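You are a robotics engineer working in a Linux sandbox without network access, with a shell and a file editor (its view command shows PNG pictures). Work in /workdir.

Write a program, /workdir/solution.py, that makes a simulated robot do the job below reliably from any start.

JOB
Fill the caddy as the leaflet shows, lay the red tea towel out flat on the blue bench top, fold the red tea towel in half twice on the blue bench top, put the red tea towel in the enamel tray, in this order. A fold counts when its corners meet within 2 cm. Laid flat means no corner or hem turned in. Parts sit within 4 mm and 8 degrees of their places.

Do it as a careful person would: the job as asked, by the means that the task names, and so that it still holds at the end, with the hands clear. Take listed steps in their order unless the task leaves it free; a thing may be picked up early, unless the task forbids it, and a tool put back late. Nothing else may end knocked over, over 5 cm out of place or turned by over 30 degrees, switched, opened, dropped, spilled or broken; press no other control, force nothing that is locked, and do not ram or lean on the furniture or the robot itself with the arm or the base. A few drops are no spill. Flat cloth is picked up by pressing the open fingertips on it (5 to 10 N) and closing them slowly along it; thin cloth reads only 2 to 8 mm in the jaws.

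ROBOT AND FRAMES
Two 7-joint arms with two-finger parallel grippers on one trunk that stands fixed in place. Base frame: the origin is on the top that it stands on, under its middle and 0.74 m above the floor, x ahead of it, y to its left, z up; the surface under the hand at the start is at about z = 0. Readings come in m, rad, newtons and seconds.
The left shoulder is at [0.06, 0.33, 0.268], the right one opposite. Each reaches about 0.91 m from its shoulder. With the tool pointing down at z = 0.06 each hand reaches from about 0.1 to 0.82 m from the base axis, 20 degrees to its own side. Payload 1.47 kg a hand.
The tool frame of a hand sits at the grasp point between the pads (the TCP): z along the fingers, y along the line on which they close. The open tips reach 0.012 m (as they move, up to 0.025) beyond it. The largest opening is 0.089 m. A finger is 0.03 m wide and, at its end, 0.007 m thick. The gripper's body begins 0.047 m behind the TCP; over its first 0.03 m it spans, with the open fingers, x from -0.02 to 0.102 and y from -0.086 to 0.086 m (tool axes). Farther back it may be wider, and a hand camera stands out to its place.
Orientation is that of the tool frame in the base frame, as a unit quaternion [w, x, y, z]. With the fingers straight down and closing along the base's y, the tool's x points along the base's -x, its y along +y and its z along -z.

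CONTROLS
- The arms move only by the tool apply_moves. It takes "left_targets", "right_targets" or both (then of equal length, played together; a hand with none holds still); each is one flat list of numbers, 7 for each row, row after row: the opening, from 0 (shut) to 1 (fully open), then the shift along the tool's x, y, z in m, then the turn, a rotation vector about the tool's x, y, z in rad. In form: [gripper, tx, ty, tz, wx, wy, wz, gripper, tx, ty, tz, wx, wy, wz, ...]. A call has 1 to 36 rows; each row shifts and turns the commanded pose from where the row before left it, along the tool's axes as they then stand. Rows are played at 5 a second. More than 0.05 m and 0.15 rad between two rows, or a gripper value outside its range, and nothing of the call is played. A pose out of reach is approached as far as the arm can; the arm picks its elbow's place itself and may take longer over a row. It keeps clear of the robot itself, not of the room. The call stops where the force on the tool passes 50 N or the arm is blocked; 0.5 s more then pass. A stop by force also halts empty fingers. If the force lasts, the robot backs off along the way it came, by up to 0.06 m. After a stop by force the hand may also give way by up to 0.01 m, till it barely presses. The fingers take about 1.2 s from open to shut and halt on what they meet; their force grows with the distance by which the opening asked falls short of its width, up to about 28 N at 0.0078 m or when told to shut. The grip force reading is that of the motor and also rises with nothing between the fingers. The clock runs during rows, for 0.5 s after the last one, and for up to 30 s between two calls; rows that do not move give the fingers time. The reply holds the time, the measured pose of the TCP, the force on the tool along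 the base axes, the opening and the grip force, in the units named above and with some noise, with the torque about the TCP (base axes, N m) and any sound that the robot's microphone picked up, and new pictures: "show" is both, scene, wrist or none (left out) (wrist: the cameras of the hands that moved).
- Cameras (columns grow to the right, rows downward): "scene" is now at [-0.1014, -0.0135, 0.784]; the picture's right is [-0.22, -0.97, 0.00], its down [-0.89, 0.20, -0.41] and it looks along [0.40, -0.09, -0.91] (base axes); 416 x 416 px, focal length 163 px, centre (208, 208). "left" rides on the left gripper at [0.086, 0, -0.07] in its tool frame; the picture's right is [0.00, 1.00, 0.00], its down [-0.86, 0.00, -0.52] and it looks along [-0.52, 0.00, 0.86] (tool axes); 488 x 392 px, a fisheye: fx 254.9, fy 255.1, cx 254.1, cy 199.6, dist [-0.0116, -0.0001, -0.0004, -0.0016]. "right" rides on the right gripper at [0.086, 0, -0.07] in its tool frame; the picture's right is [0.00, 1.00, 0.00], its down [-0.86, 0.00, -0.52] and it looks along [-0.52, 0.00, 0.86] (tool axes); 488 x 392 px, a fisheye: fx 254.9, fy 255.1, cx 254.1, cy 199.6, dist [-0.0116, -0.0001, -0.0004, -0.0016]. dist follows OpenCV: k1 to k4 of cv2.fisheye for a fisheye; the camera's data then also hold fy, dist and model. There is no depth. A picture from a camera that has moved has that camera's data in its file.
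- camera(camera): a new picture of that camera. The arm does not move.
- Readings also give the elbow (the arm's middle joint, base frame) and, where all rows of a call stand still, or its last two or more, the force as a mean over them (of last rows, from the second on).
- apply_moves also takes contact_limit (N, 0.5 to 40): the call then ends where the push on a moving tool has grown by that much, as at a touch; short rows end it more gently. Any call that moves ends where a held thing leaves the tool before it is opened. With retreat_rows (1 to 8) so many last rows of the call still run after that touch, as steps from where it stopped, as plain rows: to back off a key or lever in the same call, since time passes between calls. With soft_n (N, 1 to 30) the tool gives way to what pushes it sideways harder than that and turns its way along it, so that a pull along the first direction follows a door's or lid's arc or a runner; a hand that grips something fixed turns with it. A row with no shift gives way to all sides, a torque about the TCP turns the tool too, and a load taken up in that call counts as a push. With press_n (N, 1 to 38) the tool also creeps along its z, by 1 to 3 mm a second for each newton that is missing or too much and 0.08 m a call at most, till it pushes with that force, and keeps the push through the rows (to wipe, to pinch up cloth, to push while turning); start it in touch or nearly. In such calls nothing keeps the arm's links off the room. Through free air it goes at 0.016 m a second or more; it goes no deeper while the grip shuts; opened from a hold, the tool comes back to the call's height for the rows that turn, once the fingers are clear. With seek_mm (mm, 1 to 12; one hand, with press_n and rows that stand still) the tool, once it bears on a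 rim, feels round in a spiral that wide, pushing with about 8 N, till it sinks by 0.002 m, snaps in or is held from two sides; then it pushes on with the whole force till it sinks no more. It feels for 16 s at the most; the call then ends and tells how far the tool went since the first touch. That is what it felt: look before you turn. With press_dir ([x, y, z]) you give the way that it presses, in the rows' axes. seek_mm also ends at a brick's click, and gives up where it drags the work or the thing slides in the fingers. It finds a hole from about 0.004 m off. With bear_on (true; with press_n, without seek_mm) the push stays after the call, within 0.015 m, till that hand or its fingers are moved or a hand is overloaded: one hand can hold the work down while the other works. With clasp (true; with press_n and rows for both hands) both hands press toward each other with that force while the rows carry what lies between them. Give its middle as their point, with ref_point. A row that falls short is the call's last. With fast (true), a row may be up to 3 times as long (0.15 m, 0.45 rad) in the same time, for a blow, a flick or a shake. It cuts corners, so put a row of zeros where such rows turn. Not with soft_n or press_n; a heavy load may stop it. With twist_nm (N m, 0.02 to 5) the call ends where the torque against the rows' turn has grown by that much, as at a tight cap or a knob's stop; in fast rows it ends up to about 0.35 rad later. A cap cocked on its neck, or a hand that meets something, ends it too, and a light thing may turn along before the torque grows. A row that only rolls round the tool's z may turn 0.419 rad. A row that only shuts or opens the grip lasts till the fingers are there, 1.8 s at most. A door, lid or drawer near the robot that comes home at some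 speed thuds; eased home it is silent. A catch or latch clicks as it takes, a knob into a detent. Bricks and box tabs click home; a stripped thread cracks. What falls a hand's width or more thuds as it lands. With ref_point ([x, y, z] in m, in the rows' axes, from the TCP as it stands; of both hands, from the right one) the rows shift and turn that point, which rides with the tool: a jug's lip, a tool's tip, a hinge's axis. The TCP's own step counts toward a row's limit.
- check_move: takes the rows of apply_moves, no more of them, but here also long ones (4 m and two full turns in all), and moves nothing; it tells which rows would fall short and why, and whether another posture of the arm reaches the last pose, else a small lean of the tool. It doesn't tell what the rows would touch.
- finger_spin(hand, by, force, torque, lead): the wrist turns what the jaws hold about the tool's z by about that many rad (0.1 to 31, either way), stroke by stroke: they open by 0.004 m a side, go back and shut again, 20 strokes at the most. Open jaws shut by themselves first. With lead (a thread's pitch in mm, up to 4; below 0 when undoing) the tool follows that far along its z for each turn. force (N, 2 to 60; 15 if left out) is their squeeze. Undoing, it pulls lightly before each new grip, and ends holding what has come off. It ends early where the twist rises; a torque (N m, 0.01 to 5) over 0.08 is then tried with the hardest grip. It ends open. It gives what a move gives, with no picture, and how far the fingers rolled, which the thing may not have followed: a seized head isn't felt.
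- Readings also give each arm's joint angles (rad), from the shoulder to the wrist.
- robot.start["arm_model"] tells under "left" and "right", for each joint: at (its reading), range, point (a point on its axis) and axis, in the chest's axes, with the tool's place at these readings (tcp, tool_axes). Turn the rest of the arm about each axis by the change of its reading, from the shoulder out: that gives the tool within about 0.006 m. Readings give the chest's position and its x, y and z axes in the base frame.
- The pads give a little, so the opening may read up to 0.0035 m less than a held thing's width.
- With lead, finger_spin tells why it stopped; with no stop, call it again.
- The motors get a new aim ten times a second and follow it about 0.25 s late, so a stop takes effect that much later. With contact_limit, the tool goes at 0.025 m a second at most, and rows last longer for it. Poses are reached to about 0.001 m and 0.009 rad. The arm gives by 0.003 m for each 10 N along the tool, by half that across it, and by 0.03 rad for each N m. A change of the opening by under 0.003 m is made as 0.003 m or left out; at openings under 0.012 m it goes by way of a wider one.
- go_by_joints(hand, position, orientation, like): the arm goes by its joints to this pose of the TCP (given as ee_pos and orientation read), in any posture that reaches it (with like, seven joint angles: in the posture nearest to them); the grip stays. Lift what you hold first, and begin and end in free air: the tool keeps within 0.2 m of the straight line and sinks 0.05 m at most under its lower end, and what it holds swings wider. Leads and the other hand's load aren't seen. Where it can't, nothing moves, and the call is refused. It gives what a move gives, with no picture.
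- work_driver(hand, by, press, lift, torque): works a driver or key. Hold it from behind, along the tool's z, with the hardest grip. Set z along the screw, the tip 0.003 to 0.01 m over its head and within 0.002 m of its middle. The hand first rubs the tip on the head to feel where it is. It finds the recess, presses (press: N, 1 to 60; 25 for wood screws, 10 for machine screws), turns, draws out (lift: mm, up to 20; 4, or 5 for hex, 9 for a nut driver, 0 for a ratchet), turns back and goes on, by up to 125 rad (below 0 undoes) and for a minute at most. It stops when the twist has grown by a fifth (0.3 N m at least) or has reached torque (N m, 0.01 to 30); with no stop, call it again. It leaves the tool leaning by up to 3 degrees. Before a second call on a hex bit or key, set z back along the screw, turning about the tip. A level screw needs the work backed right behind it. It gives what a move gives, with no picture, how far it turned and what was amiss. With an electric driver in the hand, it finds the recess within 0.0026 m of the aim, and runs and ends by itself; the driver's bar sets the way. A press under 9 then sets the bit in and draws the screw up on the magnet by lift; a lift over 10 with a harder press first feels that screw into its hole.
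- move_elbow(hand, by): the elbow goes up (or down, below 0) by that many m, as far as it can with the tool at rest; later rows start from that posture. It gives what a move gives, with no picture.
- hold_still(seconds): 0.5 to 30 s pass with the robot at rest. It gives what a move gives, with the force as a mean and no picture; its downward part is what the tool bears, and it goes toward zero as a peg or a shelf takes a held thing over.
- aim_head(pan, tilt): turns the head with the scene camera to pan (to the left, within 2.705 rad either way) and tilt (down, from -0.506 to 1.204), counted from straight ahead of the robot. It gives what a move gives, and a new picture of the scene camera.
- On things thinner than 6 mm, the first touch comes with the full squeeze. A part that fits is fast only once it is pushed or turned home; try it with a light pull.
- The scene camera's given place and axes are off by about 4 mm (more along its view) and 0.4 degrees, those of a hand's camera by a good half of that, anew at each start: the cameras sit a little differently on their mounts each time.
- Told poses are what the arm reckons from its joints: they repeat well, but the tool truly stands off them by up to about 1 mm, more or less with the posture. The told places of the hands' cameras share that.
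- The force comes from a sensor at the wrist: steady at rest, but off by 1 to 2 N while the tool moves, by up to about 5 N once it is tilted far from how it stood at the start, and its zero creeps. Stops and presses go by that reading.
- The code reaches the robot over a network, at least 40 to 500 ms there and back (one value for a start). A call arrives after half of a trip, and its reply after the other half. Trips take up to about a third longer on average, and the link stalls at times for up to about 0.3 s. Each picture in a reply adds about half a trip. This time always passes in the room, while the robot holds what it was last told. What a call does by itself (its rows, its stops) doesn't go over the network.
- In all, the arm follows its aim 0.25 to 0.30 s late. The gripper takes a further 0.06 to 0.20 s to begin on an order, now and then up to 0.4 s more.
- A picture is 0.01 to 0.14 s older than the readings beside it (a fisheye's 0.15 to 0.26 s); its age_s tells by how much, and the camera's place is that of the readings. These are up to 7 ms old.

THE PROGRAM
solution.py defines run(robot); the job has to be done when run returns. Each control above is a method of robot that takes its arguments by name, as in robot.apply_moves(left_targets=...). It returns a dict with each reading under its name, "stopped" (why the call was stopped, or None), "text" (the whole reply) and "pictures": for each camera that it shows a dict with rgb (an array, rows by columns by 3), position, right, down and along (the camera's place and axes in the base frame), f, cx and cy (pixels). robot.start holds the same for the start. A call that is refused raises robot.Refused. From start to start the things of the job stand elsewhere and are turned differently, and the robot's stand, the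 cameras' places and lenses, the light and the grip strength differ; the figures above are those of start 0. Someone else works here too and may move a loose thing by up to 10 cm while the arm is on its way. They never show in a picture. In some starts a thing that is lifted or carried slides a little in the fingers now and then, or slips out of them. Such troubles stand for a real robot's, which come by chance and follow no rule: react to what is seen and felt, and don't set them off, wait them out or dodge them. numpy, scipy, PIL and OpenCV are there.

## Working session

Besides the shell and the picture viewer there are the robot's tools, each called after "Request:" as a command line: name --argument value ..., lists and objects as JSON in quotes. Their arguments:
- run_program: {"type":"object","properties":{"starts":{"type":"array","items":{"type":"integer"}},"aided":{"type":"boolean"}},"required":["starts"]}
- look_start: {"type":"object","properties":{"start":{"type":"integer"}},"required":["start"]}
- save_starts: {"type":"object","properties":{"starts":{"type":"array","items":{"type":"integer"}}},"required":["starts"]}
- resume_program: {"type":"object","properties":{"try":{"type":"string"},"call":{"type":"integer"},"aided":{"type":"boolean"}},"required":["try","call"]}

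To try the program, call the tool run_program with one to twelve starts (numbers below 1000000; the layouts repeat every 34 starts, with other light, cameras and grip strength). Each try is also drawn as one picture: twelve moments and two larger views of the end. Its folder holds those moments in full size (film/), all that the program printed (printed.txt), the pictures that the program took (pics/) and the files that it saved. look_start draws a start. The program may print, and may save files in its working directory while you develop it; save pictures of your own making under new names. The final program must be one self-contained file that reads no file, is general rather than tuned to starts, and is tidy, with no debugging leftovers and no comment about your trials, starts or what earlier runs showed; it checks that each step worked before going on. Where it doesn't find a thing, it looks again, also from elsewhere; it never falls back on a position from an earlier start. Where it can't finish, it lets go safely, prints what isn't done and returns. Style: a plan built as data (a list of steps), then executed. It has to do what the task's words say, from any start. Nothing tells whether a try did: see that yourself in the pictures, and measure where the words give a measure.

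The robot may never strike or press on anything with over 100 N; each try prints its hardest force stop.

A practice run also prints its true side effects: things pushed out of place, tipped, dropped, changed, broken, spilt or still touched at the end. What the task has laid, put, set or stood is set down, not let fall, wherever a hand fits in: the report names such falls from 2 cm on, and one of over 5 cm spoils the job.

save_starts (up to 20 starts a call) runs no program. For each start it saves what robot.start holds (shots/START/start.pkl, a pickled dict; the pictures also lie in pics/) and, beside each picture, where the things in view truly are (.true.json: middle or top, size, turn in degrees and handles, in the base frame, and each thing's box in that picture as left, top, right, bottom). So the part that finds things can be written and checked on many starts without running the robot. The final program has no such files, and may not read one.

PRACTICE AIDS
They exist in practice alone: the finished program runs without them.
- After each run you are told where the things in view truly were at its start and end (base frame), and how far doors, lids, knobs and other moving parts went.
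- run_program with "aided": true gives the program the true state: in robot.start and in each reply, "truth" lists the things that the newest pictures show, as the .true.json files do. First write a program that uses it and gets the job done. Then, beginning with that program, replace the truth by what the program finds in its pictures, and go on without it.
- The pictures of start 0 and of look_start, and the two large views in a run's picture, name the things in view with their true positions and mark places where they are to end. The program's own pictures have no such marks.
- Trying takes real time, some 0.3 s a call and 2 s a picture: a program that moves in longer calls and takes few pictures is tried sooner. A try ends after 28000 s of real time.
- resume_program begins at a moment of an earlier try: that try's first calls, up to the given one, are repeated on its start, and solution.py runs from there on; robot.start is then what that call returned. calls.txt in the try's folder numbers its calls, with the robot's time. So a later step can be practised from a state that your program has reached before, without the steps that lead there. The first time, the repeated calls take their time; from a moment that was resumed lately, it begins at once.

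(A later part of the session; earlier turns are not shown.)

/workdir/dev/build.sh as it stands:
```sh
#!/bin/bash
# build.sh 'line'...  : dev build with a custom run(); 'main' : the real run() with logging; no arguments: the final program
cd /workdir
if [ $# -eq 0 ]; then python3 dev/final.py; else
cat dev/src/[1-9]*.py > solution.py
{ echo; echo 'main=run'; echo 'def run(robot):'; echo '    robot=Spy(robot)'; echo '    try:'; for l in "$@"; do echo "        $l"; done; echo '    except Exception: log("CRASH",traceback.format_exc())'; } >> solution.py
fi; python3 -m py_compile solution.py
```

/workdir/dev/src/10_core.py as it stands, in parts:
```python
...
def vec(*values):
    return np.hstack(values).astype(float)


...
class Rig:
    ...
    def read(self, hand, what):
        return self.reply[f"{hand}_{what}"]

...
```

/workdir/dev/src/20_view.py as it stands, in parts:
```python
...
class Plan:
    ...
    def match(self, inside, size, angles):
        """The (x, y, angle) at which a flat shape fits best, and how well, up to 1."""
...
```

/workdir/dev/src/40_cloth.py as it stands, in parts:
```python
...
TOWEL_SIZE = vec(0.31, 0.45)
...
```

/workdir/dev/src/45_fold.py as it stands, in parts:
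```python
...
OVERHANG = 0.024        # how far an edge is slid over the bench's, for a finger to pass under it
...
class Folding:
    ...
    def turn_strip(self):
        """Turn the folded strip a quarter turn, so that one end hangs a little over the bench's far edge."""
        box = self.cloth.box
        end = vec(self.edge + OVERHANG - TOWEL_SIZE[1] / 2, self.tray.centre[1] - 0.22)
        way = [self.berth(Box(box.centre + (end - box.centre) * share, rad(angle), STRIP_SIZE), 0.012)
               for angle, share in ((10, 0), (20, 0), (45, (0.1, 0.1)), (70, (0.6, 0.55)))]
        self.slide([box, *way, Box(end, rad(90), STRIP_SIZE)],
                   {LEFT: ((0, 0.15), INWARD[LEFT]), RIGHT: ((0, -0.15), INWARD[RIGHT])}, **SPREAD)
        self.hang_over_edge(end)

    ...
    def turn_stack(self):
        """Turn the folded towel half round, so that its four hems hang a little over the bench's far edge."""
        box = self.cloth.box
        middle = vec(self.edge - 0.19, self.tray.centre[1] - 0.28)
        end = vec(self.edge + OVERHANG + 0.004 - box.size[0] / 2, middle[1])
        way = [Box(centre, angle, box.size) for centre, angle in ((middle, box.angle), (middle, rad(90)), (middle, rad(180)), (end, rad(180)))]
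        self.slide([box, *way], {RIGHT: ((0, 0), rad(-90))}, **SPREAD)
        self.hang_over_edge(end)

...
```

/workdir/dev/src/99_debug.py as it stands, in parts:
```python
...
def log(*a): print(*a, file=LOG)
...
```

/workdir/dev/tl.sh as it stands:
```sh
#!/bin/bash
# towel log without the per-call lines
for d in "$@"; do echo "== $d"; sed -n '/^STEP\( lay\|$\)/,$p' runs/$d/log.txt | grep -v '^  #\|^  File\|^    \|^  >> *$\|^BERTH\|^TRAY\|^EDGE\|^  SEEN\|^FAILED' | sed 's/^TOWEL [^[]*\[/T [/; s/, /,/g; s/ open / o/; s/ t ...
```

```bash
cd /workdir && python3 - <<'EOF'
def sub(f,a,b,n=1):
    s=open(f).read(); assert s.count(a)>=1,(f,a); open(f,'w').write(s.replace(a,b,n))
f='dev/src/45_fold.py'
sub(f,"end = vec(self.edge + OVERHANG - TOWEL_SIZE[1] / 2, self.tray.centre[1] - 0.22)","end = vec(self.edge + OVERHANG - TOWEL_SIZE[1] / 2, min(self.tray.centre[1] - 0.22, -0.14))")
sub(f,"middle = vec(self.edge - 0.19, self.tray.centre[1] - 0.28)","middle = vec(self.edge - 0.19, min(self.tray.centre[1] - 0.28, -0.19))")
EOF
time python3 dev/mock.py | head; dev/build.sh 'main(robot)'
```

```text
real	1m36.082s
user	1m35.440s
sys	0m0.724s
```

Request:
run_program --starts '[2,6,7,11,30,4,23,16,12,27,19,20]' --aided true

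```text
start 2: the program ran to its end; ended at 420 s after 222 calls; force stops 0; side effects: none; picture: runs/071_start2/film.png
truly, at the start (base frame, m): sauce caddy middle [0.481, -0.634, 0.017], turned 99.0 degrees; tomato sauce bottle middle [0.223, -0.537, 0.065], turned 164.0 degrees; mustard bottle middle [0.32, -0.835, 0.065], turned 127.0 degrees; relish bottle middle [0.25, -0.711, 0.065], turned 68.0 degrees; salt pot middle [0.521, -0.788, 0.035], turned -81.0 degrees; pepper pot middle [0.414, -0.846, 0.035], turned 29.0 degrees; herb pot middle [0.307, -0.634, 0.035], turned -90.0 degrees; red tea towel middle [0.318, -0.291, 0.003], its own corners [[0.39, -0.25, 0.002], [0.133, -0.088, 0.004], [0.307, -0.316, 0.002], [0.498, -0.494, 0.004]], 72% lying open; blue bench top top [0.24, -0.3, 0.0], turned 90.0 degrees; towel tray top [0.395, 0.045, 0.004], turned 90.0 degrees; leaflet middle [0.069, -0.622, 0.133], turned 87.0 degrees; enamel tray middle [0.395, 0.045, 0.015], turned 90.0 degrees
truly, at the end (base frame, m): sauce caddy middle [0.481, -0.633, 0.017], turned 98.0 degrees; tomato sauce bottle middle [0.46, -0.701, 0.073], turned 157.0 degrees; mustard bottle middle [0.452, -0.637, 0.073], turned 120.0 degrees; relish bottle middle [0.443, -0.576, 0.073], turned 61.0 degrees; salt pot middle [0.523, -0.691, 0.043], turned -88.0 degrees; pepper pot middle [0.515, -0.629, 0.043], turned 23.0 degrees; herb pot middle [0.504, -0.568, 0.043], turned -95.0 degrees; red tea towel middle [0.433, -0.177, -0.003], its own corners [[0.202, -0.245, 0.011], [0.208, -0.251, 0.001], [0.613, -0.247, -0.061], [0.615, -0.252, -0.044]], 46% lying open; blue bench top top [0.24, -0.3, 0.0], turned 90.0 degrees; towel tray top [0.396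, 0.045, 0.004], turned 90.0 degrees; enamel tray middle [0.396, 0.045, 0.015], turned 90.0 degrees
Stopped: the towel's end does not hang over the bench's edge. Not done: turn the folded towel to the bench's edge; fold the towel in half again; turn the towel's hems to the bench's edge; put the towel in the tray.

start 6: the program ran to its end; ended at 201 s after 104 calls; force stops 0; side effects: none; picture: runs/071_start6/film.png
truly, at the start (base frame, m): sauce caddy middle [0.489, -0.563, 0.017], turned 93.0 degrees; tomato sauce bottle middle [0.322, -0.533, 0.065], turned 14.0 degrees; mustard bottle middle [0.385, -0.569, 0.065], turned 88.0 degrees; relish bottle middle [0.344, -0.417, 0.065], turned -19.0 degrees; salt pot middle [0.267, -0.712, 0.035], turned -92.0 degrees; pepper pot middle [0.355, -0.724, 0.035], turned 61.0 degrees; herb pot middle [0.385, -0.648, 0.035], turned 36.0 degrees; red tea towel middle [0.398, -0.201, 0.003], its own corners [[0.471, -0.161, 0.002], [0.216, 0.004, 0.004], [0.387, -0.227, 0.002], [0.575, -0.407, 0.003]], 72% lying open; blue bench top top [0.24, -0.2, 0.0], turned 90.0 degrees; towel tray top [0.395, 0.145, 0.004], turned 90.0 degrees; leaflet middle [0.113, -0.644, 0.133], turned 85.0 degrees; enamel tray middle [0.395, 0.145, 0.015], turned 90.0 degrees
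truly, at the end (base frame, m): sauce caddy middle [0.489, -0.565, 0.017], turned 93.0 degrees; tomato sauce bottle middle [0.464, -0.628, 0.073], turned 16.0 degrees; mustard bottle middle [0.458, -0.568, 0.073], turned 76.0 degrees; relish bottle middle [0.455, -0.505, 0.073], turned -31.0 degrees; salt pot middle [0.267, -0.712, 0.035], turned -92.0 degrees; pepper pot middle [0.318, -0.565, 0.035], turned -109.0 degrees; herb pot middle [0.518, -0.5, 0.043], turned 173.0 degrees; red tea towel middle [0.398, -0.201, 0.003], its own corners [[0.471, -0.161, 0.002], [0.216, 0.004, 0.004], [0.387, -0.227, 0.002], [0.575, -0.407, 0.003]], 72% lying open; blue bench top top [0.24, -0.2, 0.0], turned 90.0 degrees; towel tray top [0.395, 0.145, 0.004], turned 90.0 degrees; leaflet middle [0.113, -0.644, 0.133], turned 85.0 degrees; enamel tray middle [0.395, 0.145, 0.015], turned 90.0 degrees
Stopped: the arms have no room for a move. Not done: put the pepper pot in the caddy; put the salt pot in the caddy; lay the towel out flat; fold the towel in half; turn the folded towel to the bench's edge; fold the towel in half again; turn the towel's hems to the bench's edge; put the towel in the tray.

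start 7: the program ran to its end; ended at 391 s after 222 calls; force stops 0; side effects: none; picture: runs/071_start7/film.png
truly, at the start (base frame, m): sauce caddy middle [0.444, -0.643, 0.017], turned 94.0 degrees; tomato sauce bottle middle [0.12, -0.469, 0.065], turned 68.0 degrees; mustard bottle middle [0.255, -0.62, 0.065], turned 156.0 degrees; relish bottle middle [0.319, -0.547, 0.065], turned -94.0 degrees; salt pot middle [0.245, -0.727, 0.035], turned -84.0 degrees; pepper pot middle [0.351, -0.806, 0.035], turned -82.0 degrees; herb pot middle [0.281, -0.791, 0.035], turned -73.0 degrees; red tea towel middle [0.333, -0.303, 0.003], its own corners [[0.404, -0.261, 0.002], [0.143, -0.106, 0.004], [0.321, -0.329, 0.002], [0.518, -0.502, 0.004]], 72% lying open; blue bench top top [0.19, -0.3, 0.0], turned 90.0 degrees; towel tray top [0.345, 0.045, 0.004], turned 90.0 degrees; leaflet middle [0.001, -0.74, 0.133], turned 83.0 degrees; enamel tray middle [0.345, 0.045, 0.015], turned 90.0 degrees
truly, at the end (base frame, m): sauce caddy middle [0.444, -0.642, 0.017], turned 94.0 degrees; tomato sauce bottle middle [0.417, -0.709, 0.073], turned 12.0 degrees; mustard bottle middle [0.414, -0.644, 0.073], turned 160.0 degrees; relish bottle middle [0.41, -0.583, 0.073], turned -90.0 degrees; salt pot middle [0.48, -0.702, 0.043], turned -80.0 degrees; pepper pot middle [0.476, -0.639, 0.043], turned -78.0 degrees; herb pot middle [0.473, -0.576, 0.043], turned -54.0 degrees; red tea towel middle [0.389, -0.172, -0.004], its own corners [[0.161, -0.248, 0.011], [0.163, -0.246, 0.001], [0.563, -0.244, -0.061], [0.57, -0.238, -0.061]], 46% lying open; blue bench top top [0.19, -0.3, 0.0], turned 90.0 degrees; towel tray top [0.345, 0.045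, 0.004], turned 90.0 degrees; enamel tray middle [0.345, 0.045, 0.015], turned 90.0 degrees
Stopped: the towel's end does not hang over the bench's edge. Not done: turn the folded towel to the bench's edge; fold the towel in half again; turn the towel's hems to the bench's edge; put the towel in the tray.

start 11: the program ran to its end; ended at 551 s after 240 calls; force stops 0; side effects: none; picture: runs/071_start11/film.png
truly, at the start (base frame, m): sauce caddy middle [0.512, -0.637, 0.017], turned 93.0 degrees; tomato sauce bottle middle [0.344, -0.475, 0.065], turned 144.0 degrees; mustard bottle middle [0.334, -0.633, 0.065], turned -9.0 degrees; relish bottle middle [0.301, -0.559, 0.065], turned -144.0 degrees; salt pot middle [0.391, -0.752, 0.035], turned -5.0 degrees; pepper pot middle [0.327, -0.784, 0.035], turned -114.0 degrees; herb pot middle [0.394, -0.572, 0.035], turned -89.0 degrees; red tea towel middle [0.364, -0.24, 0.003], its own corners [[0.436, -0.199, 0.002], [0.18, -0.036, 0.004], [0.352, -0.265, 0.002], [0.543, -0.443, 0.004]], 72% lying open; blue bench top top [0.24, -0.25, 0.0], turned 90.0 degrees; towel tray top [0.395, 0.095, 0.004], turned 90.0 degrees; leaflet middle [0.08, -0.7, 0.133], turned 93.0 degrees; enamel tray middle [0.395, 0.095, 0.015], turned 90.0 degrees
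truly, at the end (base frame, m): sauce caddy middle [0.514, -0.637, 0.017], turned 92.0 degrees; relish bottle middle [0.482, -0.577, 0.073], turned -127.0 degrees; herb pot middle [0.545, -0.574, 0.043], turned -133.0 degrees; red tea towel middle [0.399, 0.098, 0.009], its own corners [[0.506, 0.167, 0.006], [0.503, 0.167, 0.005], [0.511, 0.178, 0.008], [0.513, 0.171, 0.008]], 28% lying open; blue bench top top [0.24, -0.25, 0.0], turned 90.0 degrees; towel tray top [0.395, 0.095, 0.004], turned 90.0 degrees; enamel tray middle [0.395, 0.095, 0.015], turned 90.0 degrees
The caddy is filled, and the towel lies folded in the tray.

start 30: the program ran to its end; ended at 507 s after 239 calls; force stops 0; side effects: none; picture: runs/071_start30/film.png
truly, at the start (base frame, m): sauce caddy middle [0.513, -0.635, 0.017], turned 94.0 degrees; tomato sauce bottle middle [0.349, -0.544, 0.065], turned -131.0 degrees; mustard bottle middle [0.248, -0.613, 0.065], turned 166.0 degrees; relish bottle middle [0.283, -0.691, 0.065], turned -81.0 degrees; salt pot middle [0.432, -0.825, 0.035], turned 125.0 degrees; pepper pot middle [0.366, -0.624, 0.035], turned -82.0 degrees; herb pot middle [0.382, -0.702, 0.035], turned 155.0 degrees; red tea towel middle [0.377, -0.287, 0.003], its own corners [[0.45, -0.245, 0.002], [0.192, -0.085, 0.004], [0.365, -0.313, 0.002], [0.557, -0.491, 0.004]], 72% lying open; blue bench top top [0.24, -0.3, 0.0], turned 90.0 degrees; towel tray top [0.395, 0.045, 0.004], turned 90.0 degrees; leaflet middle [0.087, -0.652, 0.133], turned 91.0 degrees; enamel tray middle [0.395, 0.045, 0.015], turned 90.0 degrees
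truly, at the end (base frame, m): sauce caddy middle [0.513, -0.635, 0.017], turned 94.0 degrees; tomato sauce bottle middle [0.489, -0.699, 0.073], turned -128.0 degrees; mustard bottle middle [0.483, -0.639, 0.073], turned 169.0 degrees; relish bottle middle [0.48, -0.574, 0.073], turned -77.0 degrees; herb pot middle [0.54, -0.571, 0.043], turned -155.0 degrees; red tea towel middle [0.437, -0.174, -0.004], its own corners [[0.208, -0.236, 0.004], [0.208, -0.255, 0.001], [0.614, -0.262, -0.06], [0.619, -0.234, -0.059]], 50% lying open; blue bench top top [0.24, -0.3, 0.0], turned 90.0 degrees; towel tray top [0.395, 0.045, 0.004], turned 90.0 degrees; enamel tray middle [0.395, 0.045, 0.015], turned 90.0 degrees
Stopped: the towel's end does not hang over the bench's edge. Not done: turn the folded towel to the bench's edge; fold the towel in half again; turn the towel's hems to the bench's edge; put the towel in the tray.

start 4: the program ran to its end; ended at 438 s after 230 calls; force stops 0; side effects: none; picture: runs/071_start4/film.png
truly, at the start (base frame, m): sauce caddy middle [0.49, -0.675, 0.017], turned 83.0 degrees; tomato sauce bottle middle [0.267, -0.471, 0.065], turned -164.0 degrees; mustard bottle middle [0.291, -0.551, 0.065], turned 171.0 degrees; relish bottle middle [0.268, -0.711, 0.065], turned 119.0 degrees; salt pot middle [0.263, -0.634, 0.035], turned 145.0 degrees; pepper pot middle [0.365, -0.527, 0.035], turned -10.0 degrees; herb pot middle [0.315, -0.822, 0.035], turned -14.0 degrees; red tea towel middle [0.401, -0.303, 0.003], its own corners [[0.476, -0.266, 0.002], [0.228, -0.09, 0.004], [0.388, -0.327, 0.002], [0.569, -0.516, 0.004]], 72% lying open; blue bench top top [0.24, -0.3, 0.0], turned 90.0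 degrees; towel tray top [0.395, 0.045, 0.004], turned 90.0 degrees; leaflet middle [0.038, -0.659, 0.133], turned 95.0 degrees; enamel tray middle [0.395, 0.045, 0.015], turned 90.0 degrees
truly, at the end (base frame, m): sauce caddy middle [0.491, -0.671, 0.017], turned 82.0 degrees; tomato sauce bottle middle [0.453, -0.729, 0.073], turned -177.0 degrees; mustard bottle middle [0.46, -0.666, 0.073], turned 164.0 degrees; relish bottle middle [0.47, -0.605, 0.073], turned 110.0 degrees; pepper pot middle [0.523, -0.676, 0.043], turned -16.0 degrees; herb pot middle [0.531, -0.614, 0.043], turned -19.0 degrees; red tea towel middle [0.435, -0.171, -0.003], its own corners [[0.206, -0.242, 0.012], [0.207, -0.248, 0.001], [0.613, -0.247, -0.06], [0.617, -0.241, -0.055]], 47% lying open; blue bench top top [0.24, -0.3, 0.0], turned 90.0 degrees; towel tray top [0.395, 0.045, 0.004], turned 90.0 degrees; enamel tray middle [0.395, 0.045, 0.015], turned 90.0 degrees
Stopped: the towel's end does not hang over the bench's edge. Not done: turn the folded towel to the bench's edge; fold the towel in half again; turn the towel's hems to the bench's edge; put the towel in the tray.

start 23: the program ran to its end; ended at 459 s after 229 calls; force stops 0; side effects: none; picture: runs/071_start23/film.png
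truly, at the start (base frame, m): sauce caddy middle [0.453, -0.595, 0.017], turned 93.0 degrees; tomato sauce bottle middle [0.202, -0.586, 0.065], turned -147.0 degrees; mustard bottle middle [0.162, -0.73, 0.065], turned 142.0 degrees; relish bottle middle [0.291, -0.811, 0.065], turned -20.0 degrees; salt pot middle [0.172, -0.481, 0.035], turned -77.0 degrees; pepper pot middle [0.322, -0.703, 0.035], turned -148.0 degrees; herb pot middle [0.313, -0.601, 0.035], turned 117.0 degrees; red tea towel middle [0.367, -0.245, 0.003], its own corners [[0.44, -0.205, 0.002], [0.185, -0.039, 0.004], [0.356, -0.27, 0.002], [0.544, -0.451, 0.003]], 72% lying open; blue bench top top [0.19, -0.25, 0.0], turned 90.0 degrees; towel tray top [0.345, 0.095, 0.004], turned 90.0 degrees; leaflet middle [0.009, -0.67, 0.133], turned 93.0 degrees; enamel tray middle [0.345, 0.095, 0.015], turned 90.0 degrees
truly, at the end (base frame, m): sauce caddy middle [0.453, -0.595, 0.017], turned 93.0 degrees; mustard bottle middle [0.423, -0.597, 0.073], turned 145.0 degrees; relish bottle middle [0.421, -0.534, 0.073], turned -17.0 degrees; herb pot middle [0.482, -0.53, 0.043], turned 180.0 degrees; red tea towel middle [0.352, 0.094, 0.009], its own corners [[0.465, 0.157, 0.006], [0.461, 0.16, 0.005], [0.468, 0.164, 0.009], [0.468, 0.16, 0.007]], 27% lying open; blue bench top top [0.19, -0.25, 0.0], turned 90.0 degrees; towel tray top [0.345, 0.095, 0.004], turned 90.0 degrees; enamel tray middle [0.345, 0.095, 0.015], turned 90.0 degrees
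The caddy is filled, and the towel lies folded in the tray.

start 16: the program ran to its end; ended at 427 s after 234 calls; force stops 0; side effects: none; picture: runs/071_start16/film.png
truly, at the start (base frame, m): sauce caddy middle [0.514, -0.582, 0.017], turned 88.0 degrees; tomato sauce bottle middle [0.371, -0.592, 0.065], turned -136.0 degrees; mustard bottle middle [0.226, -0.561, 0.065], turned 146.0 degrees; relish bottle middle [0.236, -0.711, 0.065], turned -11.0 degrees; salt pot middle [0.29, -0.388, 0.035], turned -108.0 degrees; pepper pot middle [0.366, -0.426, 0.035], turned 4.0 degrees; herb pot middle [0.31, -0.456, 0.035], turned -61.0 degrees; red tea towel middle [0.394, -0.225, 0.003], its own corners [[0.463, -0.18, 0.002], [0.196, -0.036, 0.004], [0.383, -0.251, 0.002], [0.587, -0.416, 0.004]], 72% lying open; blue bench top top [0.24, -0.2, 0.0], turned 90.0 degrees; towel tray top [0.395, 0.145, 0.004], turned 90.0 degrees; leaflet middle [0.066, -0.636, 0.133], turned 93.0 degrees; enamel tray middle [0.395, 0.145, 0.015], turned 90.0 degrees
truly, at the end (base frame, m): sauce caddy middle [0.514, -0.582, 0.017], turned 88.0 degrees; relish bottle middle [0.487, -0.517, 0.073], turned -14.0 degrees; herb pot middle [0.548, -0.52, 0.043], turned -121.0 degrees; red tea towel middle [0.403, 0.152, 0.009], its own corners [[0.514, 0.216, 0.007], [0.516, 0.224, 0.005], [0.517, 0.224, 0.007], [0.518, 0.21, 0.008]], 27% lying open; blue bench top top [0.24, -0.2, 0.0], turned 90.0 degrees; towel tray top [0.395, 0.145, 0.004], turned 90.0 degrees; enamel tray middle [0.395, 0.145, 0.015], turned 90.0 degrees
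The caddy is filled, and the towel lies folded in the tray.

start 12: the program ran to its end; ended at 508 s after 256 calls; force stops 0; side effects: none; picture: runs/071_start12/film.png
truly, at the start (base frame, m): sauce caddy middle [0.519, -0.647, 0.017], turned 87.0 degrees; tomato sauce bottle middle [0.222, -0.618, 0.065], turned 99.0 degrees; mustard bottle middle [0.367, -0.752, 0.065], turned 22.0 degrees; relish bottle middle [0.258, -0.791, 0.065], turned 118.0 degrees; salt pot middle [0.331, -0.544, 0.035], turned 139.0 degrees; pepper pot middle [0.412, -0.554, 0.035], turned 8.0 degrees; herb pot middle [0.295, -0.723, 0.035], turned -114.0 degrees; red tea towel middle [0.403, -0.297, 0.003], its own corners [[0.478, -0.261, 0.002], [0.232, -0.082, 0.004], [0.39, -0.321, 0.002], [0.569, -0.511, 0.004]], 72% lying open; blue bench top top [0.24, -0.3, 0.0], turned 90.0 degrees; towel tray top [0.395, 0.045, 0.004], turned 90.0 degrees; leaflet middle [0.066, -0.662, 0.133], turned 94.0 degrees; enamel tray middle [0.395, 0.045, 0.015], turned 90.0 degrees
truly, at the end (base frame, m): sauce caddy middle [0.519, -0.647, 0.017], turned 87.0 degrees; tomato sauce bottle middle [0.485, -0.708, 0.073], turned 96.0 degrees; mustard bottle middle [0.489, -0.647, 0.073], turned 19.0 degrees; relish bottle middle [0.492, -0.583, 0.073], turned 115.0 degrees; pepper pot middle [0.55, -0.648, 0.043], turned -26.0 degrees; herb pot middle [0.554, -0.585, 0.043], turned -117.0 degrees; red tea towel middle [0.436, -0.173, -0.003], its own corners [[0.207, -0.244, 0.008], [0.204, -0.234, 0.001], [0.612, -0.251, -0.054], [0.62, -0.25, -0.054]], 46% lying open; blue bench top top [0.24, -0.3, 0.0], turned 90.0 degrees; towel tray top [0.395, 0.045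, 0.004], turned 90.0 degrees; enamel tray middle [0.395, 0.045, 0.015], turned 90.0 degrees
Stopped: the towel's end does not hang over the bench's edge. Not done: turn the folded towel to the bench's edge; fold the towel in half again; turn the towel's hems to the bench's edge; put the towel in the tray.

start 27: the program ran to its end; ended at 429 s after 215 calls; force stops 0; side effects: none; picture: runs/071_start27/film.png
truly, at the start (base frame, m): sauce caddy middle [0.499, -0.637, 0.017], turned 89.0 degrees; tomato sauce bottle middle [0.315, -0.773, 0.065], turned -156.0 degrees; mustard bottle middle [0.371, -0.523, 0.065], turned -89.0 degrees; relish bottle middle [0.264, -0.573, 0.065], turned 73.0 degrees; salt pot middle [0.392, -0.683, 0.035], turned -166.0 degrees; pepper pot middle [0.356, -0.585, 0.035], turned 9.0 degrees; herb pot middle [0.247, -0.7, 0.035], turned 15.0 degrees; red tea towel middle [0.315, -0.289, 0.003], its own corners [[0.385, -0.246, 0.002], [0.124, -0.092, 0.004], [0.304, -0.314, 0.002], [0.5, -0.487, 0.004]], 72% lying open; blue bench top top [0.24, -0.3, 0.0], turned 90.0 degrees; towel tray top [0.395, 0.045, 0.004], turned 90.0 degrees; leaflet middle [0.069, -0.643, 0.133], turned 102.0 degrees; enamel tray middle [0.395, 0.045, 0.015], turned 90.0 degrees
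truly, at the end (base frame, m): sauce caddy middle [0.498, -0.637, 0.017], turned 90.0 degrees; tomato sauce bottle middle [0.467, -0.699, 0.073], turned -156.0 degrees; mustard bottle middle [0.467, -0.637, 0.073], turned -90.0 degrees; relish bottle middle [0.468, -0.574, 0.073], turned 72.0 degrees; salt pot middle [0.528, -0.699, 0.043], turned -17.0 degrees; pepper pot middle [0.531, -0.636, 0.043], turned -36.0 degrees; herb pot middle [0.531, -0.575, 0.043], turned 15.0 degrees; red tea towel middle [0.442, -0.176, -0.004], its own corners [[0.216, -0.254, 0.009], [0.213, -0.233, 0.001], [0.611, -0.253, -0.062], [0.621, -0.253, -0.059]], 45% lying open; blue bench top top [0.24, -0.3, 0.0], turned 90.0 degrees; towel tray top [0.395, 0.045, 0.004], turned 90.0 degrees; enamel tray middle [0.395, 0.045, 0.015], turned 90.0 degrees
Stopped: the towel's end does not hang over the bench's edge. Not done: turn the folded towel to the bench's edge; fold the towel in half again; turn the towel's hems to the bench's edge; put the towel in the tray.

start 19: the program ran to its end; ended at 507 s after 224 calls; force stops 0; side effects: none; picture: runs/071_start19/film.png
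truly, at the start (base frame, m): sauce caddy middle [0.495, -0.703, 0.017], turned -94.0 degrees; tomato sauce bottle middle [0.136, -0.453, 0.065], turned 166.0 degrees; mustard bottle middle [0.255, -0.672, 0.065], turned 27.0 degrees; relish bottle middle [0.213, -0.467, 0.065], turned -10.0 degrees; salt pot middle [0.258, -0.746, 0.035], turned -152.0 degrees; pepper pot middle [0.363, -0.583, 0.035], turned -119.0 degrees; herb pot middle [0.291, -0.809, 0.035], turned -113.0 degrees; red tea towel middle [0.397, -0.291, 0.003], its own corners [[0.467, -0.248, 0.002], [0.205, -0.096, 0.004], [0.386, -0.317, 0.002], [0.584, -0.488, 0.003]], 73% lying open; blue bench top top [0.24, -0.3, 0.0], turned 90.0 degrees; towel tray top [0.395, 0.045, 0.004], turned 90.0 degrees; leaflet middle [0.08, -0.741, 0.133], turned 84.0 degrees; enamel tray middle [0.395, 0.045, 0.015], turned 90.0 degrees
truly, at the end (base frame, m): sauce caddy middle [0.495, -0.703, 0.017], turned -94.0 degrees; tomato sauce bottle middle [0.53, -0.644, 0.073], turned -107.0 degrees; salt pot middle [0.468, -0.638, 0.043], turned -82.0 degrees; red tea towel middle [0.401, 0.053, 0.009], its own corners [[0.511, 0.121, 0.007], [0.509, 0.115, 0.005], [0.507, 0.132, 0.007], [0.516, 0.126, 0.007]], 27% lying open; blue bench top top [0.24, -0.3, 0.0], turned 90.0 degrees; towel tray top [0.395, 0.045, 0.004], turned 90.0 degrees; enamel tray middle [0.395, 0.045, 0.015], turned 90.0 degrees
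The caddy is filled, and the towel lies folded in the tray.

start 20: the program ran to its end; ended at 516 s after 224 calls; force stops 0; side effects: none; picture: runs/071_start20/film.png
truly, at the start (base frame, m): sauce caddy middle [0.511, -0.697, 0.017], turned 85.0 degrees; tomato sauce bottle middle [0.308, -0.579, 0.065], turned 18.0 degrees; mustard bottle middle [0.347, -0.801, 0.065], turned 18.0 degrees; relish bottle middle [0.31, -0.718, 0.065], turned -4.0 degrees; salt pot middle [0.386, -0.68, 0.035], turned -44.0 degrees; pepper pot middle [0.303, -0.489, 0.035], turned 77.0 degrees; herb pot middle [0.213, -0.644, 0.035], turned 69.0 degrees; red tea towel middle [0.415, -0.304, 0.003], its own corners [[0.486, -0.263, 0.002], [0.228, -0.104, 0.005], [0.404, -0.33, 0.002], [0.597, -0.506, 0.004]], 72% lying open; blue bench top top [0.24, -0.3, 0.0], turned 90.0 degrees; towel tray top [0.395, 0.045, 0.004], turned 90.0 degrees; leaflet middle [0.044, -0.647, 0.133], turned 85.0 degrees; enamel tray middle [0.395, 0.045, 0.015], turned 90.0 degrees
truly, at the end (base frame, m): sauce caddy middle [0.511, -0.695, 0.017], turned 82.0 degrees; relish bottle middle [0.489, -0.63, 0.073], turned 3.0 degrees; herb pot middle [0.552, -0.636, 0.043], turned 61.0 degrees; red tea towel middle [0.406, 0.047, 0.009], its own corners [[0.518, 0.117, 0.006], [0.514, 0.12, 0.005], [0.507, 0.126, 0.01], [0.511, 0.124, 0.007]], 26% lying open; blue bench top top [0.24, -0.3, 0.0], turned 90.0 degrees; towel tray top [0.395, 0.045, 0.004], turned 90.0 degrees; enamel tray middle [0.395, 0.045, 0.015], turned 90.0 degrees
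The caddy is filled, and the towel lies folded in the tray.
```

```bash
cd /workdir; for s in 2 11 23 16 19 20; do dev/tl.sh 071_start$s | sed -n '1p;/^STEP turn the folded/,$p' | grep -v "^RIM\|^BELOW\|^STEP\|^Trace\|^solution\|^Failed" | awk '/^GRIP/{g=g $2; next} {if(g){print "G " g; g=""}; print}' | cut -c1-135; done
```

```text
== 071_start2
T [[165,-249,11],[171,-255,1],[621,-242,-3],[609,-245,11]] o0.51 t0.016 gaps 01 13 32 18 | 03 444 12 450 02 456 13 438
OUT -0.005 [-0.019 -0.004] 1.0
  >> stopped in row 2 (right hand): the held thing left the tool; the commanded pose is now the measured one
T [[167,-248,11],[173,-254,1],[625,-244,-13],[617,-247,13]] o0.5 t0.016 gaps 01 13 32 27 | 03 450 12 452 02 458 13 444
OUT -0.017 [-0.02  -0.001] 0.5
T [[186,-248,11],[192,-253,1],[613,-246,-45],[617,-252,-26]] o0.48 t0.016 gaps 01 12 32 20 | 03 432 12 423 02 430 13 425
OUT -0.016 [-0.03  -0.019] 0.5
<run_path>.Failed: the towel's end does not hang over the bench's edge

== 071_start11
T [[162,-215,9],[165,-217,1],[618,-212,-4],[616,-210,1]] o0.52 t0.016 gaps 01 8 32 5 | 03 454 12 453 02 456 13 451
OUT -0.005 [ 0.008 -0.01 ] 0.0
G [0.0024][0.0024][0.0024]
T [[316,-222,10],[320,-223,1],[438,-194,132],[426,-182,128]] o0.29 t0.138 gaps 01 9 32 17 | 03 166 12 178 02 174 13 170
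G [0.0024]
T [[316,-224,2],[319,-223,1],[307,-231,4],[306,-227,2]] o0.28 t0.029 gaps 01 3 32 4 | 03 10 12 14 02 11 13 13
T [[596,-118,2],[593,-119,1],[604,-110,4],[606,-115,3]] o0.27 t0.028 gaps 01 3 32 5 | 03 10 12 14 02 11 13 13
OUT -0.009 [-0.019  0.003] 1.5
T [[608,-121,2],[606,-121,1],[617,-113,3],[619,-118,2]] o0.27 t0.028 gaps 01 2 32 5 | 03 11 12 13 02 12 13 13
OUT 0.001 [-0.004  0.01 ] 0.0
G [0.0048][0.0041][0.0041]
T [[506,167,6],[503,167,5],[511,178,8],[513,171,8]] o0.28 t0.032 gaps 01 3 32 7 | 03 8 12 13 02 12 13 11
== 071_start23
T [[112,-214,10],[115,-220,1],[571,-218,-5],[569,-215,9]] o0.52 t0.017 gaps 01 11 32 14 | 03 457 12 456 02 459 13 454
OUT -0.004 [ 0.007 -0.001] -0.5
G [0.0029][0.0029][0.0029]
T [[315,-231,10],[319,-236,1],[428,-197,130],[425,-193,127]] o0.29 t0.136 gaps 01 11 32 5 | 03 165 12 173 02 168 13 170
G [0.0029]
T [[315,-233,2],[318,-236,1],[309,-239,4],[309,-235,3]] o0.27 t0.037 gaps 01 4 32 4 | 03 6 12 9 02 8 13 9
T [[555,-122,2],[551,-119,1],[560,-115,4],[560,-119,3]] o0.26 t0.037 gaps 01 5 32 4 | 03 5 12 10 02 8 13 9
OUT -0.006 [-0.012  0.001] 2.5
  >> stopped in row 2 (right hand): the held thing left the tool; the commanded pose is now the measured one
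T [[566,-126,1],[563,-123,0],[572,-120,3],[572,-124,1]] o0.27 t0.037 gaps 01 4 32 4 | 03 6 12 9 02 8 13 9
OUT 0.001 [-0.001  0.005] 0.0
G [0.0044][0.004][0.004]
T [[465,157,6],[461,160,5],[468,164,9],[468,160,7]] o0.27 t0.041 gaps 01 5 32 4 | 03 4 12 9 02 8 13 7
== 071_start16
  >> stopped in row 2 (left hand): the held thing left the tool; the commanded pose is now the measured one
T [[165,-207,4],[164,-215,1],[619,-218,-4],[617,-201,14]] o0.52 t0.017 gaps 01 8 32 24 | 03 452 12 455 02 454 13 453
OUT -0.005 [ 0.015 -0.012] 0.0
G [0.0024][0.0024][0.0024]
T [[314,-218,4],[313,-226,1],[463,-190,138],[444,-171,135]] o0.3 t0.139 gaps 01 8 32 27 | 03 190 12 206 02 202 13 195
G [0.0024]
T [[313,-218,3],[313,-226,1],[308,-226,2],[305,-212,3]] o0.28 t0.025 gaps 01 8 32 14 | 03 10 12 5 02 9 13 16
T [[608,-129,2],[609,-121,0],[613,-121,2],[615,-135,3]] o0.27 t0.025 gaps 01 8 32 14 | 03 9 12 4 02 9 13 15
OUT -0.006 [-0.01  -0.001] 0.0
T [[615,-129,-3],[616,-121,-6],[620,-121,-3],[622,-135,-4]] o0.27 t0.025 gaps 01 8 32 14 | 03 9 12 5 02 9 13 15
OUT 0.001 [-0.005  0.008] 0.0
G [0.0044][0.0041][0.0041]
T [[514,216,7],[516,224,5],[517,224,7],[518,210,8]] o0.27 t0.031 gaps 01 8 32 14 | 03 7 12 2 02 8 13 14
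== 071_start19
T [[162,-252,11],[163,-249,1],[614,-256,-1],[619,-245,13]] o0.52 t0.016 gaps 01 10 32 18 | 03 457 12 451 02 452 13 456
OUT -0.004 [0.009 0.   ] -0.5
G [0.0029][0.0029][0.0029]
T [[307,-262,11],[308,-259,1],[426,-235,116],[420,-223,124]] o0.28 t0.135 gaps 01 10 32 15 | 03 164 12 166 02 160 13 170
G [0.0029]
T [[306,-265,3],[307,-259,1],[309,-275,3],[299,-268,3]] o0.27 t0.031 gaps 01 6 32 12 | 03 7 12 16 02 10 13 12
T [[615,-167,2],[613,-172,0],[611,-156,3],[621,-163,2]] o0.27 t0.029 gaps 01 5 32 12 | 03 7 12 16 02 11 13 12
OUT 0.006 [-0.002 -0.02 ] 0.0
G [0.007][0.0061][0.0061]
T [[511,121,7],[509,115,5],[507,132,7],[516,126,7]] o0.27 t0.034 gaps 01 6 32 10 | 03 7 12 17 02 11 13 13
== 071_start20
  >> stopped in row 2 (right hand): the held thing left the tool; the commanded pose is now the measured one
T [[163,-252,3],[168,-254,1],[620,-247,-4],[619,-240,15]] o0.51 t0.016 gaps 01 5 32 20 | 03 456 12 452 02 457 13 451
OUT -0.003 [0.006 0.003] 0.5
G [0.003][0.003][0.003]
T [[301,-266,3],[305,-268,1],[435,-228,124],[426,-220,122]] o0.3 t0.133 gaps 01 4 32 12 | 03 178 12 183 02 184 13 177
G [0.003]
T [[298,-266,2],[303,-268,1],[306,-274,5],[302,-272,3]] o0.27 t0.031 gaps 01 5 32 4 | 03 7 12 7 02 11 13 4
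T [[620,-175,-5],[617,-172,-5],[613,-165,5],[619,-168,2]] o0.27 t0.03 gaps 01 4 32 7 | 03 9 12 12 02 15 13 8
OUT -0.003 [-0.007 -0.017] -2.0
G [0.0092][0.0059][0.0059]
T [[518,117,6],[514,120,5],[507,126,10],[511,124,7]] o0.26 t0.035 gaps 01 5 32 5 | 03 9 12 10 02 14 13 5
```

```bash
cd /workdir && sed -n '/^STEP put the pepper/,$p' runs/071_start6/log.txt | cut -c1-170 | grep -v "^  File\|^    " | head -70
```

```text
STEP put the pepper pot in the caddy call 67
pose [ 0.3529 -0.7242  0.06  ] yaw 0 lean -0 room 0.047
  #68 go_by r [0.3521, -0.725, 0.2102] F [-0.3, 0.0, 0.5] w 0.0437 0.0 t 122.6 elb [ 0.11 -0.39  0.56]
  #69 apply r [0.353, -0.7228, 0.139] F [-0.4, -0.2, 0.3] w 0.0515 0.1 t 123.7 elb [ 0.12 -0.41  0.55]
  #70 pic 15 right
STILL 0.59 0.59 err [-2.1 -0.2  0. ] tilt 0
  #71 apply r [0.3541, -0.724, 0.0608] F [-0.1, -0.2, 0.4] w 0.0515 0.1 t 129.1 elb [ 0.15 -0.44  0.53]
  #72 apply r [0.3535, -0.7243, 0.0608] F [-0.1, -0.2, 0.2] w 0.0315 23.0 t 130.4 elb [ 0.15 -0.44  0.53]
  >> stopped in row 6 (right hand): the held thing left the tool; the commanded pose is now the measured one
  #73 apply r [0.3535, -0.7238, 0.1889] F [-0.2, 0.0, 0.2] w 0.0 12.4 t 132.1 elb [ 0.11 -0.4   0.55]
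TROUBLE stopped in row 6 (right hand): the held thing left the tool; the commanded pose is now the measured one
  #74 apply r [0.3537, -0.7241, 0.1893] F [-0.2, 0.0, 0.4] w 0.02 0.0 t 133.3 elb [ 0.11 -0.4   0.55]
  #75 apply r [0.3536, -0.7238, 0.1998] F [-0.2, 0.1, 0.4] w 0.02 0.1 t 134.0 elb [ 0.11 -0.39  0.56]
  #76 apply r [0.3533, -0.7241, 0.3] F [-0.2, 0.1, 0.0] w 0.02 0.0 t 135.2 elb [ 0.1  -0.38  0.56]
  #77 go_by r [0.3301, -0.7196, 0.3302] F [-0.7, 0.2, 0.6] w 0.02 0.0 t 137.7 elb [ 0.09 -0.37  0.56]
  #78 pic 16 right
  #79 go_by r [0.4202, -0.63, 0.2702] F [-0.3, -0.2, 0.2] w 0.02 0.0 t 140.1 elb [ 0.09 -0.36  0.56]
  #80 pic 17 right
  #81 go_by r [0.3298, -0.5602, 0.3304] F [-0.6, -0.3, 0.3] w 0.02 0.1 t 142.7 elb [ 0.   -0.29  0.56]
  #82 pic 18 right
FOUND pepper pot [ 0.1563 -0.3829  0.016 ] [-0.2199 -0.9755  0.    ] 0.45 err [-199.4  253.9    0. ] tilt 90
FOUND salt pot [ 0.2651 -0.7118  0.    ] [0. 0. 1.] 0.86 err [-1.9  0.2  0. ] tilt 0
  #83 apply r [0.3301, -0.5598, 0.2998] F [-0.1, 0.4, 0.3] w 0.02 0.1 t 148.7 elb [ 0.   -0.29  0.56]
  #84 go_by r [0.3595, -0.5003, 0.2997] F [-0.4, -0.2, 0.4] w 0.02 0.1 t 150.8 elb [-0.01 -0.29  0.55]
  #85 pic 19 right
  #86 go_by r [0.4403, -0.7392, 0.3006] F [-0.1, -0.2, 0.3] w 0.02 0.1 t 153.5 elb [ 0.15 -0.43  0.54]
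  #87 pic 20 right
  #88 go_by r [0.3199, -0.7994, 0.3] F [-0.2, 0.1, 0.3] w 0.02 0.1 t 155.7 elb [ 0.12 -0.42  0.55]
  #89 pic 21 right
FOUND pepper pot [ 0.3496 -0.7068  0.016 ] [-0.0554  0.9985  0.    ] 0.52 err [-0.3 -0.8  0. ] tilt 90
FOUND salt pot [ 0.2655 -0.7118  0.    ] [0. 0. 1.] 0.88 err [-1.5  0.2  0. ] tilt 0
pose [ 0.3465 -0.6496  0.0312] yaw 93 lean 25 room 0.028
pose [ 0.3168 -0.5551  0.0572] yaw -78 lean -65 room 0.039
  #90 go_by r [0.3467, -0.6499, 0.2097] F [-0.1, 0.1, 0.3] w 0.02 0.1 t 168.6 elb [ 0.03 -0.31  0.56]
  #91 apply r [0.3471, -0.6503, 0.1403] F [-0.2, 0.6, 1.1] w 0.052 0.2 t 169.5 elb [ 0.07 -0.33  0.57]
  #92 pic 22 right
STILL 0.37 0.47 err [-0.3 -0.8  0. ] tilt 90
  #93 apply r [0.3456, -0.6487, 0.0307] F [-0.5, 0.1, 0.3] w 0.052 0.0 t 175.2 elb [ 0.13 -0.41  0.55]
  #94 apply r [0.3457, -0.6488, 0.0307] F [-0.5, 0.0, 0.4] w 0.032 23.1 t 176.6 elb [ 0.13 -0.41  0.55]
  #95 apply r [0.3452, -0.6479, 0.209] F [-0.4, 0.5, -0.2] w 0.032 22.7 t 178.8 elb [ 0.03 -0.3   0.56]
  #96 apply r [0.3169, -0.5553, 0.2073] F [-0.3, 0.1, -0.8] w 0.032 22.6 t 184.0 elb [ 0.03 -0.26  0.56]
  #97 apply r [0.3171, -0.5549, 0.2084] F [-0.3, 0.3, 0.1] w 0.0315 23.0 t 187.9 elb [-0.07 -0.24  0.52]
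  >> stopped in row 17 (right hand): the force on the tool changed by as much as was asked; the commanded pose now lies on the row's line, as far along as the tool got
  #98 apply r [0.3162, -0.5553, 0.0589] F [0.1, -0.1, 1.1] w 0.0315 22.5 t 194.8 elb [ 0.13 -0.35  0.56]
  #99 apply r [0.3161, -0.5552, 0.0589] F [-0.3, 0.3, 0.6] w 0.0437 0.0 t 196.0 elb [ 0.13 -0.35  0.56]
  #100 apply r [0.3076, -0.5149, 0.0776] F [-0.2, 0.0, 0.8] w 0.0437 0.0 t 197.1 elb [ 0.09 -0.32  0.56]
TROUBLE the arms have no room for a move
  #101 apply r [0.3078, -0.5152, 0.0776] F [-0.2, -0.3, 0.9] w 0.0639 0.1 t 198.3 elb [ 0.09 -0.32  0.56]
FAILED Traceback (most recent call last):
<run_path>.Failed: the arms have no room for a move

During handling of the above exception, another exception occurred:

Traceback (most recent call last):
<run_path>.Failed: the arms have no room for a move

  #102 apply l [0.3298, 0.4997, 0.1999] F [0.0, -0.4, -0.4] w 0.0888 0.1 t 199.1 elb [-0.02  0.28  0.55]
  #103 apply l [0.3298, 0.4997, 0.1999] F [0.0, -0.5, -0.3] w 0.0888 0.0 t 199.9 elb [-0.02  0.28  0.55]
  #104 apply r [0.3078, -0.5152, 0.0775] F [-0.3, -0.3, 1.1] w 0.0839 0.1 t 201.1 elb [ 0.09 -0.32  0.56]
```

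```bash
cd /workdir && cat > dev/f1.py <<'EOF'
import sys,re,glob,ast,numpy as np
for d in sorted(glob.glob('/workdir/runs/%s_start*'%sys.argv[1])):
    out=[];prev=None
    for l in open(d+'/log.txt'):
        m=re.match(r'TOWEL fold the towel in half (\w*) (\[\[.*?\]\])',l)
        if m and m[1]!='again':
            c=np.array(ast.literal_eval(m[2]))
            if m[1]: out.append('%s %s %s c2 %s'%(m[1],c[0]-c[1],c[3]-c[2],(c[2]-prev[2])[:2]))
            prev=c
    print(d[-7:],' | '.join(out).replace('  ',' '))
EOF
python3 dev/f1.py 071; for s in 2 7 11 30 4 23 16 12 27 19 20; do echo -n "$s: "; sed -n '/^STEP lay/,/^STEP fold/p' runs/071_start$s/log.txt | grep "^FLAP \|^SQUARE\|RETRY" | awk '{printf "%s ", ($1=="FLAP"? "F" $3 : $1=="SQUARE"? "S" $2 $3 : $0)}'; sed -n '/^STEP lay/,/^STEP fold/p' runs/071_start$s/log.txt | grep TOWEL | tail -1 | sed 's/.*open/open/'; done; grep -c RETRY runs/071_start*/log.txt | grep -v ":0"
```

```text
start11 unhand [ 6 2 14] [ 8 4 17] c2 [-6 0] | pat1 [1 3 9] [3 2 9] c2 [0 0] | pat2 [1 3 8] [2 2 7] c2 [1 0]
start12 unhand [-7 -3 10] [12 -1 13] c2 [-13  6] | pat1 [-7 -3 9] [ 6 -2 13] c2 [-1 -1] | pat2 [-9 -3 7] [ 1 -3 10] c2 [0 0]
start16 unhand [ 9 -2 5] [26 2 18] c2 [-18  0] | pat1 [ 8 -1 2] [16 2 13] c2 [1 0] | pat2 [ 9 -1 3] [17 1 13] c2 [-1 1]
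start19 unhand [ 4 0 16] [21 -5 12] c2 [-18  0] | pat1 [-2 1 11] [12 -5 10] c2 [-1 -1] | pat2 [-2 2 10] [11 -6 9] c2 [-1 1]
_start2 unhand [12 5 16] [ 4 10 17] c2 [0 6] | pat1 [5 6 8] [-4 10 11] c2 [0 0] | pat2 [ 5 4 10] [-4 10 11] c2 [0 0]
start20 unhand [4 3 5] [16 0 13] c2 [-13 -3] | pat1 [2 4 2] [ 5 1 12] c2 [ 0 -1] | pat2 [2 4 2] [ 5 1 12] c2 [0 0]
start23 unhand [12 3 15] [ 6 3 14] c2 [-1 0] | pat1 [ 5 4 10] [3 3 8] c2 [-1 0] | pat2 [5 3 9] [2 3 7] c2 [0 0]
start27 unhand [-19 -3  8] [ 7 2 17] c2 [-10  2] | pat1 [-20 -4  9] [ 6 2 17] c2 [0 0] | pat2 [-21 -4  8] [ 0 1 12] c2 [-1 1]
start30 unhand [20 -3 4] [33 -3 10] c2 [-28 -1] | pat1 [20 -2 3] [27 -2 6] c2 [0 0] | pat2 [19 -1 3] [27 -2 9] c2 [0 0]
_start4 unhand [16 -1 17] [8 3 2] c2 [-12 -1] | pat1 [ 7 1 11] [7 3 2] c2 [0 0] | pat2 [ 7 1 10] [7 3 2] c2 [0 0]
_start6 
_start7 unhand [ 5 2 15] [18 -4 16] c2 [-17  1] | pat1 [-1 3 10] [10 -4 13] c2 [0 0] | pat2 [-2 3 10] [ 8 -5 12] c2 [0 0]
2: F0.126 F0.119 S(1,3) S(0,2) open 1.0 top 0.007 gaps 01 311 32 310 | 03 451 12 453 02 548 13 548
7: F0.126 F0.118 S(1,3) S(1,2) open 1.0 top 0.01 gaps 01 312 32 309 | 03 457 12 450 02 547 13 551
11: F0.127 F0.116 S(1,3) S(1,2) open 1.0 top 0.004 gaps 01 313 32 309 | 03 457 12 451 02 553 13 547
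30: F0.129 F0.116 S(0,3) S(0,3) S(0,3) S(1,3) open 1.0 top 0.008 gaps 01 314 32 310 | 03 456 12 455 02 554 13 550
4: F0.128 F0.116 S(0,3) S(0,3) S(1,3) open 1.0 top 0.012 gaps 01 315 32 311 | 03 454 12 454 02 552 13 550
23: F0.131 F0.112 S(1,3) open 1.0 top 0.005 gaps 01 313 32 313 | 03 455 12 456 02 553 13 552
16: F0.124 F0.121 S(1,3) open 0.99 top 0.004 gaps 01 310 32 314 | 03 455 12 457 02 556 13 548
12: F0.129 F0.116 S(0,3) S(0,3) S(0,3) S(0,3) S(1,3) open 1.0 top 0.014 gaps 01 309 32 309 | 03 454 12 454 02 546 13 551
27: F0.125 F0.120 S(1,3) S(1,2) open 1.0 top 0.006 gaps 01 311 32 310 | 03 455 12 454 02 552 13 548
19: F0.129 F0.116 S(1,3) open 1.0 top 0.02 gaps 01 314 32 307 | 03 458 12 450 02 547 13 552
20: F0.130 F0.114 S(1,3) open 1.0 top 0.012 gaps 01 312 32 311 | 03 455 12 453 02 551 13 550
```

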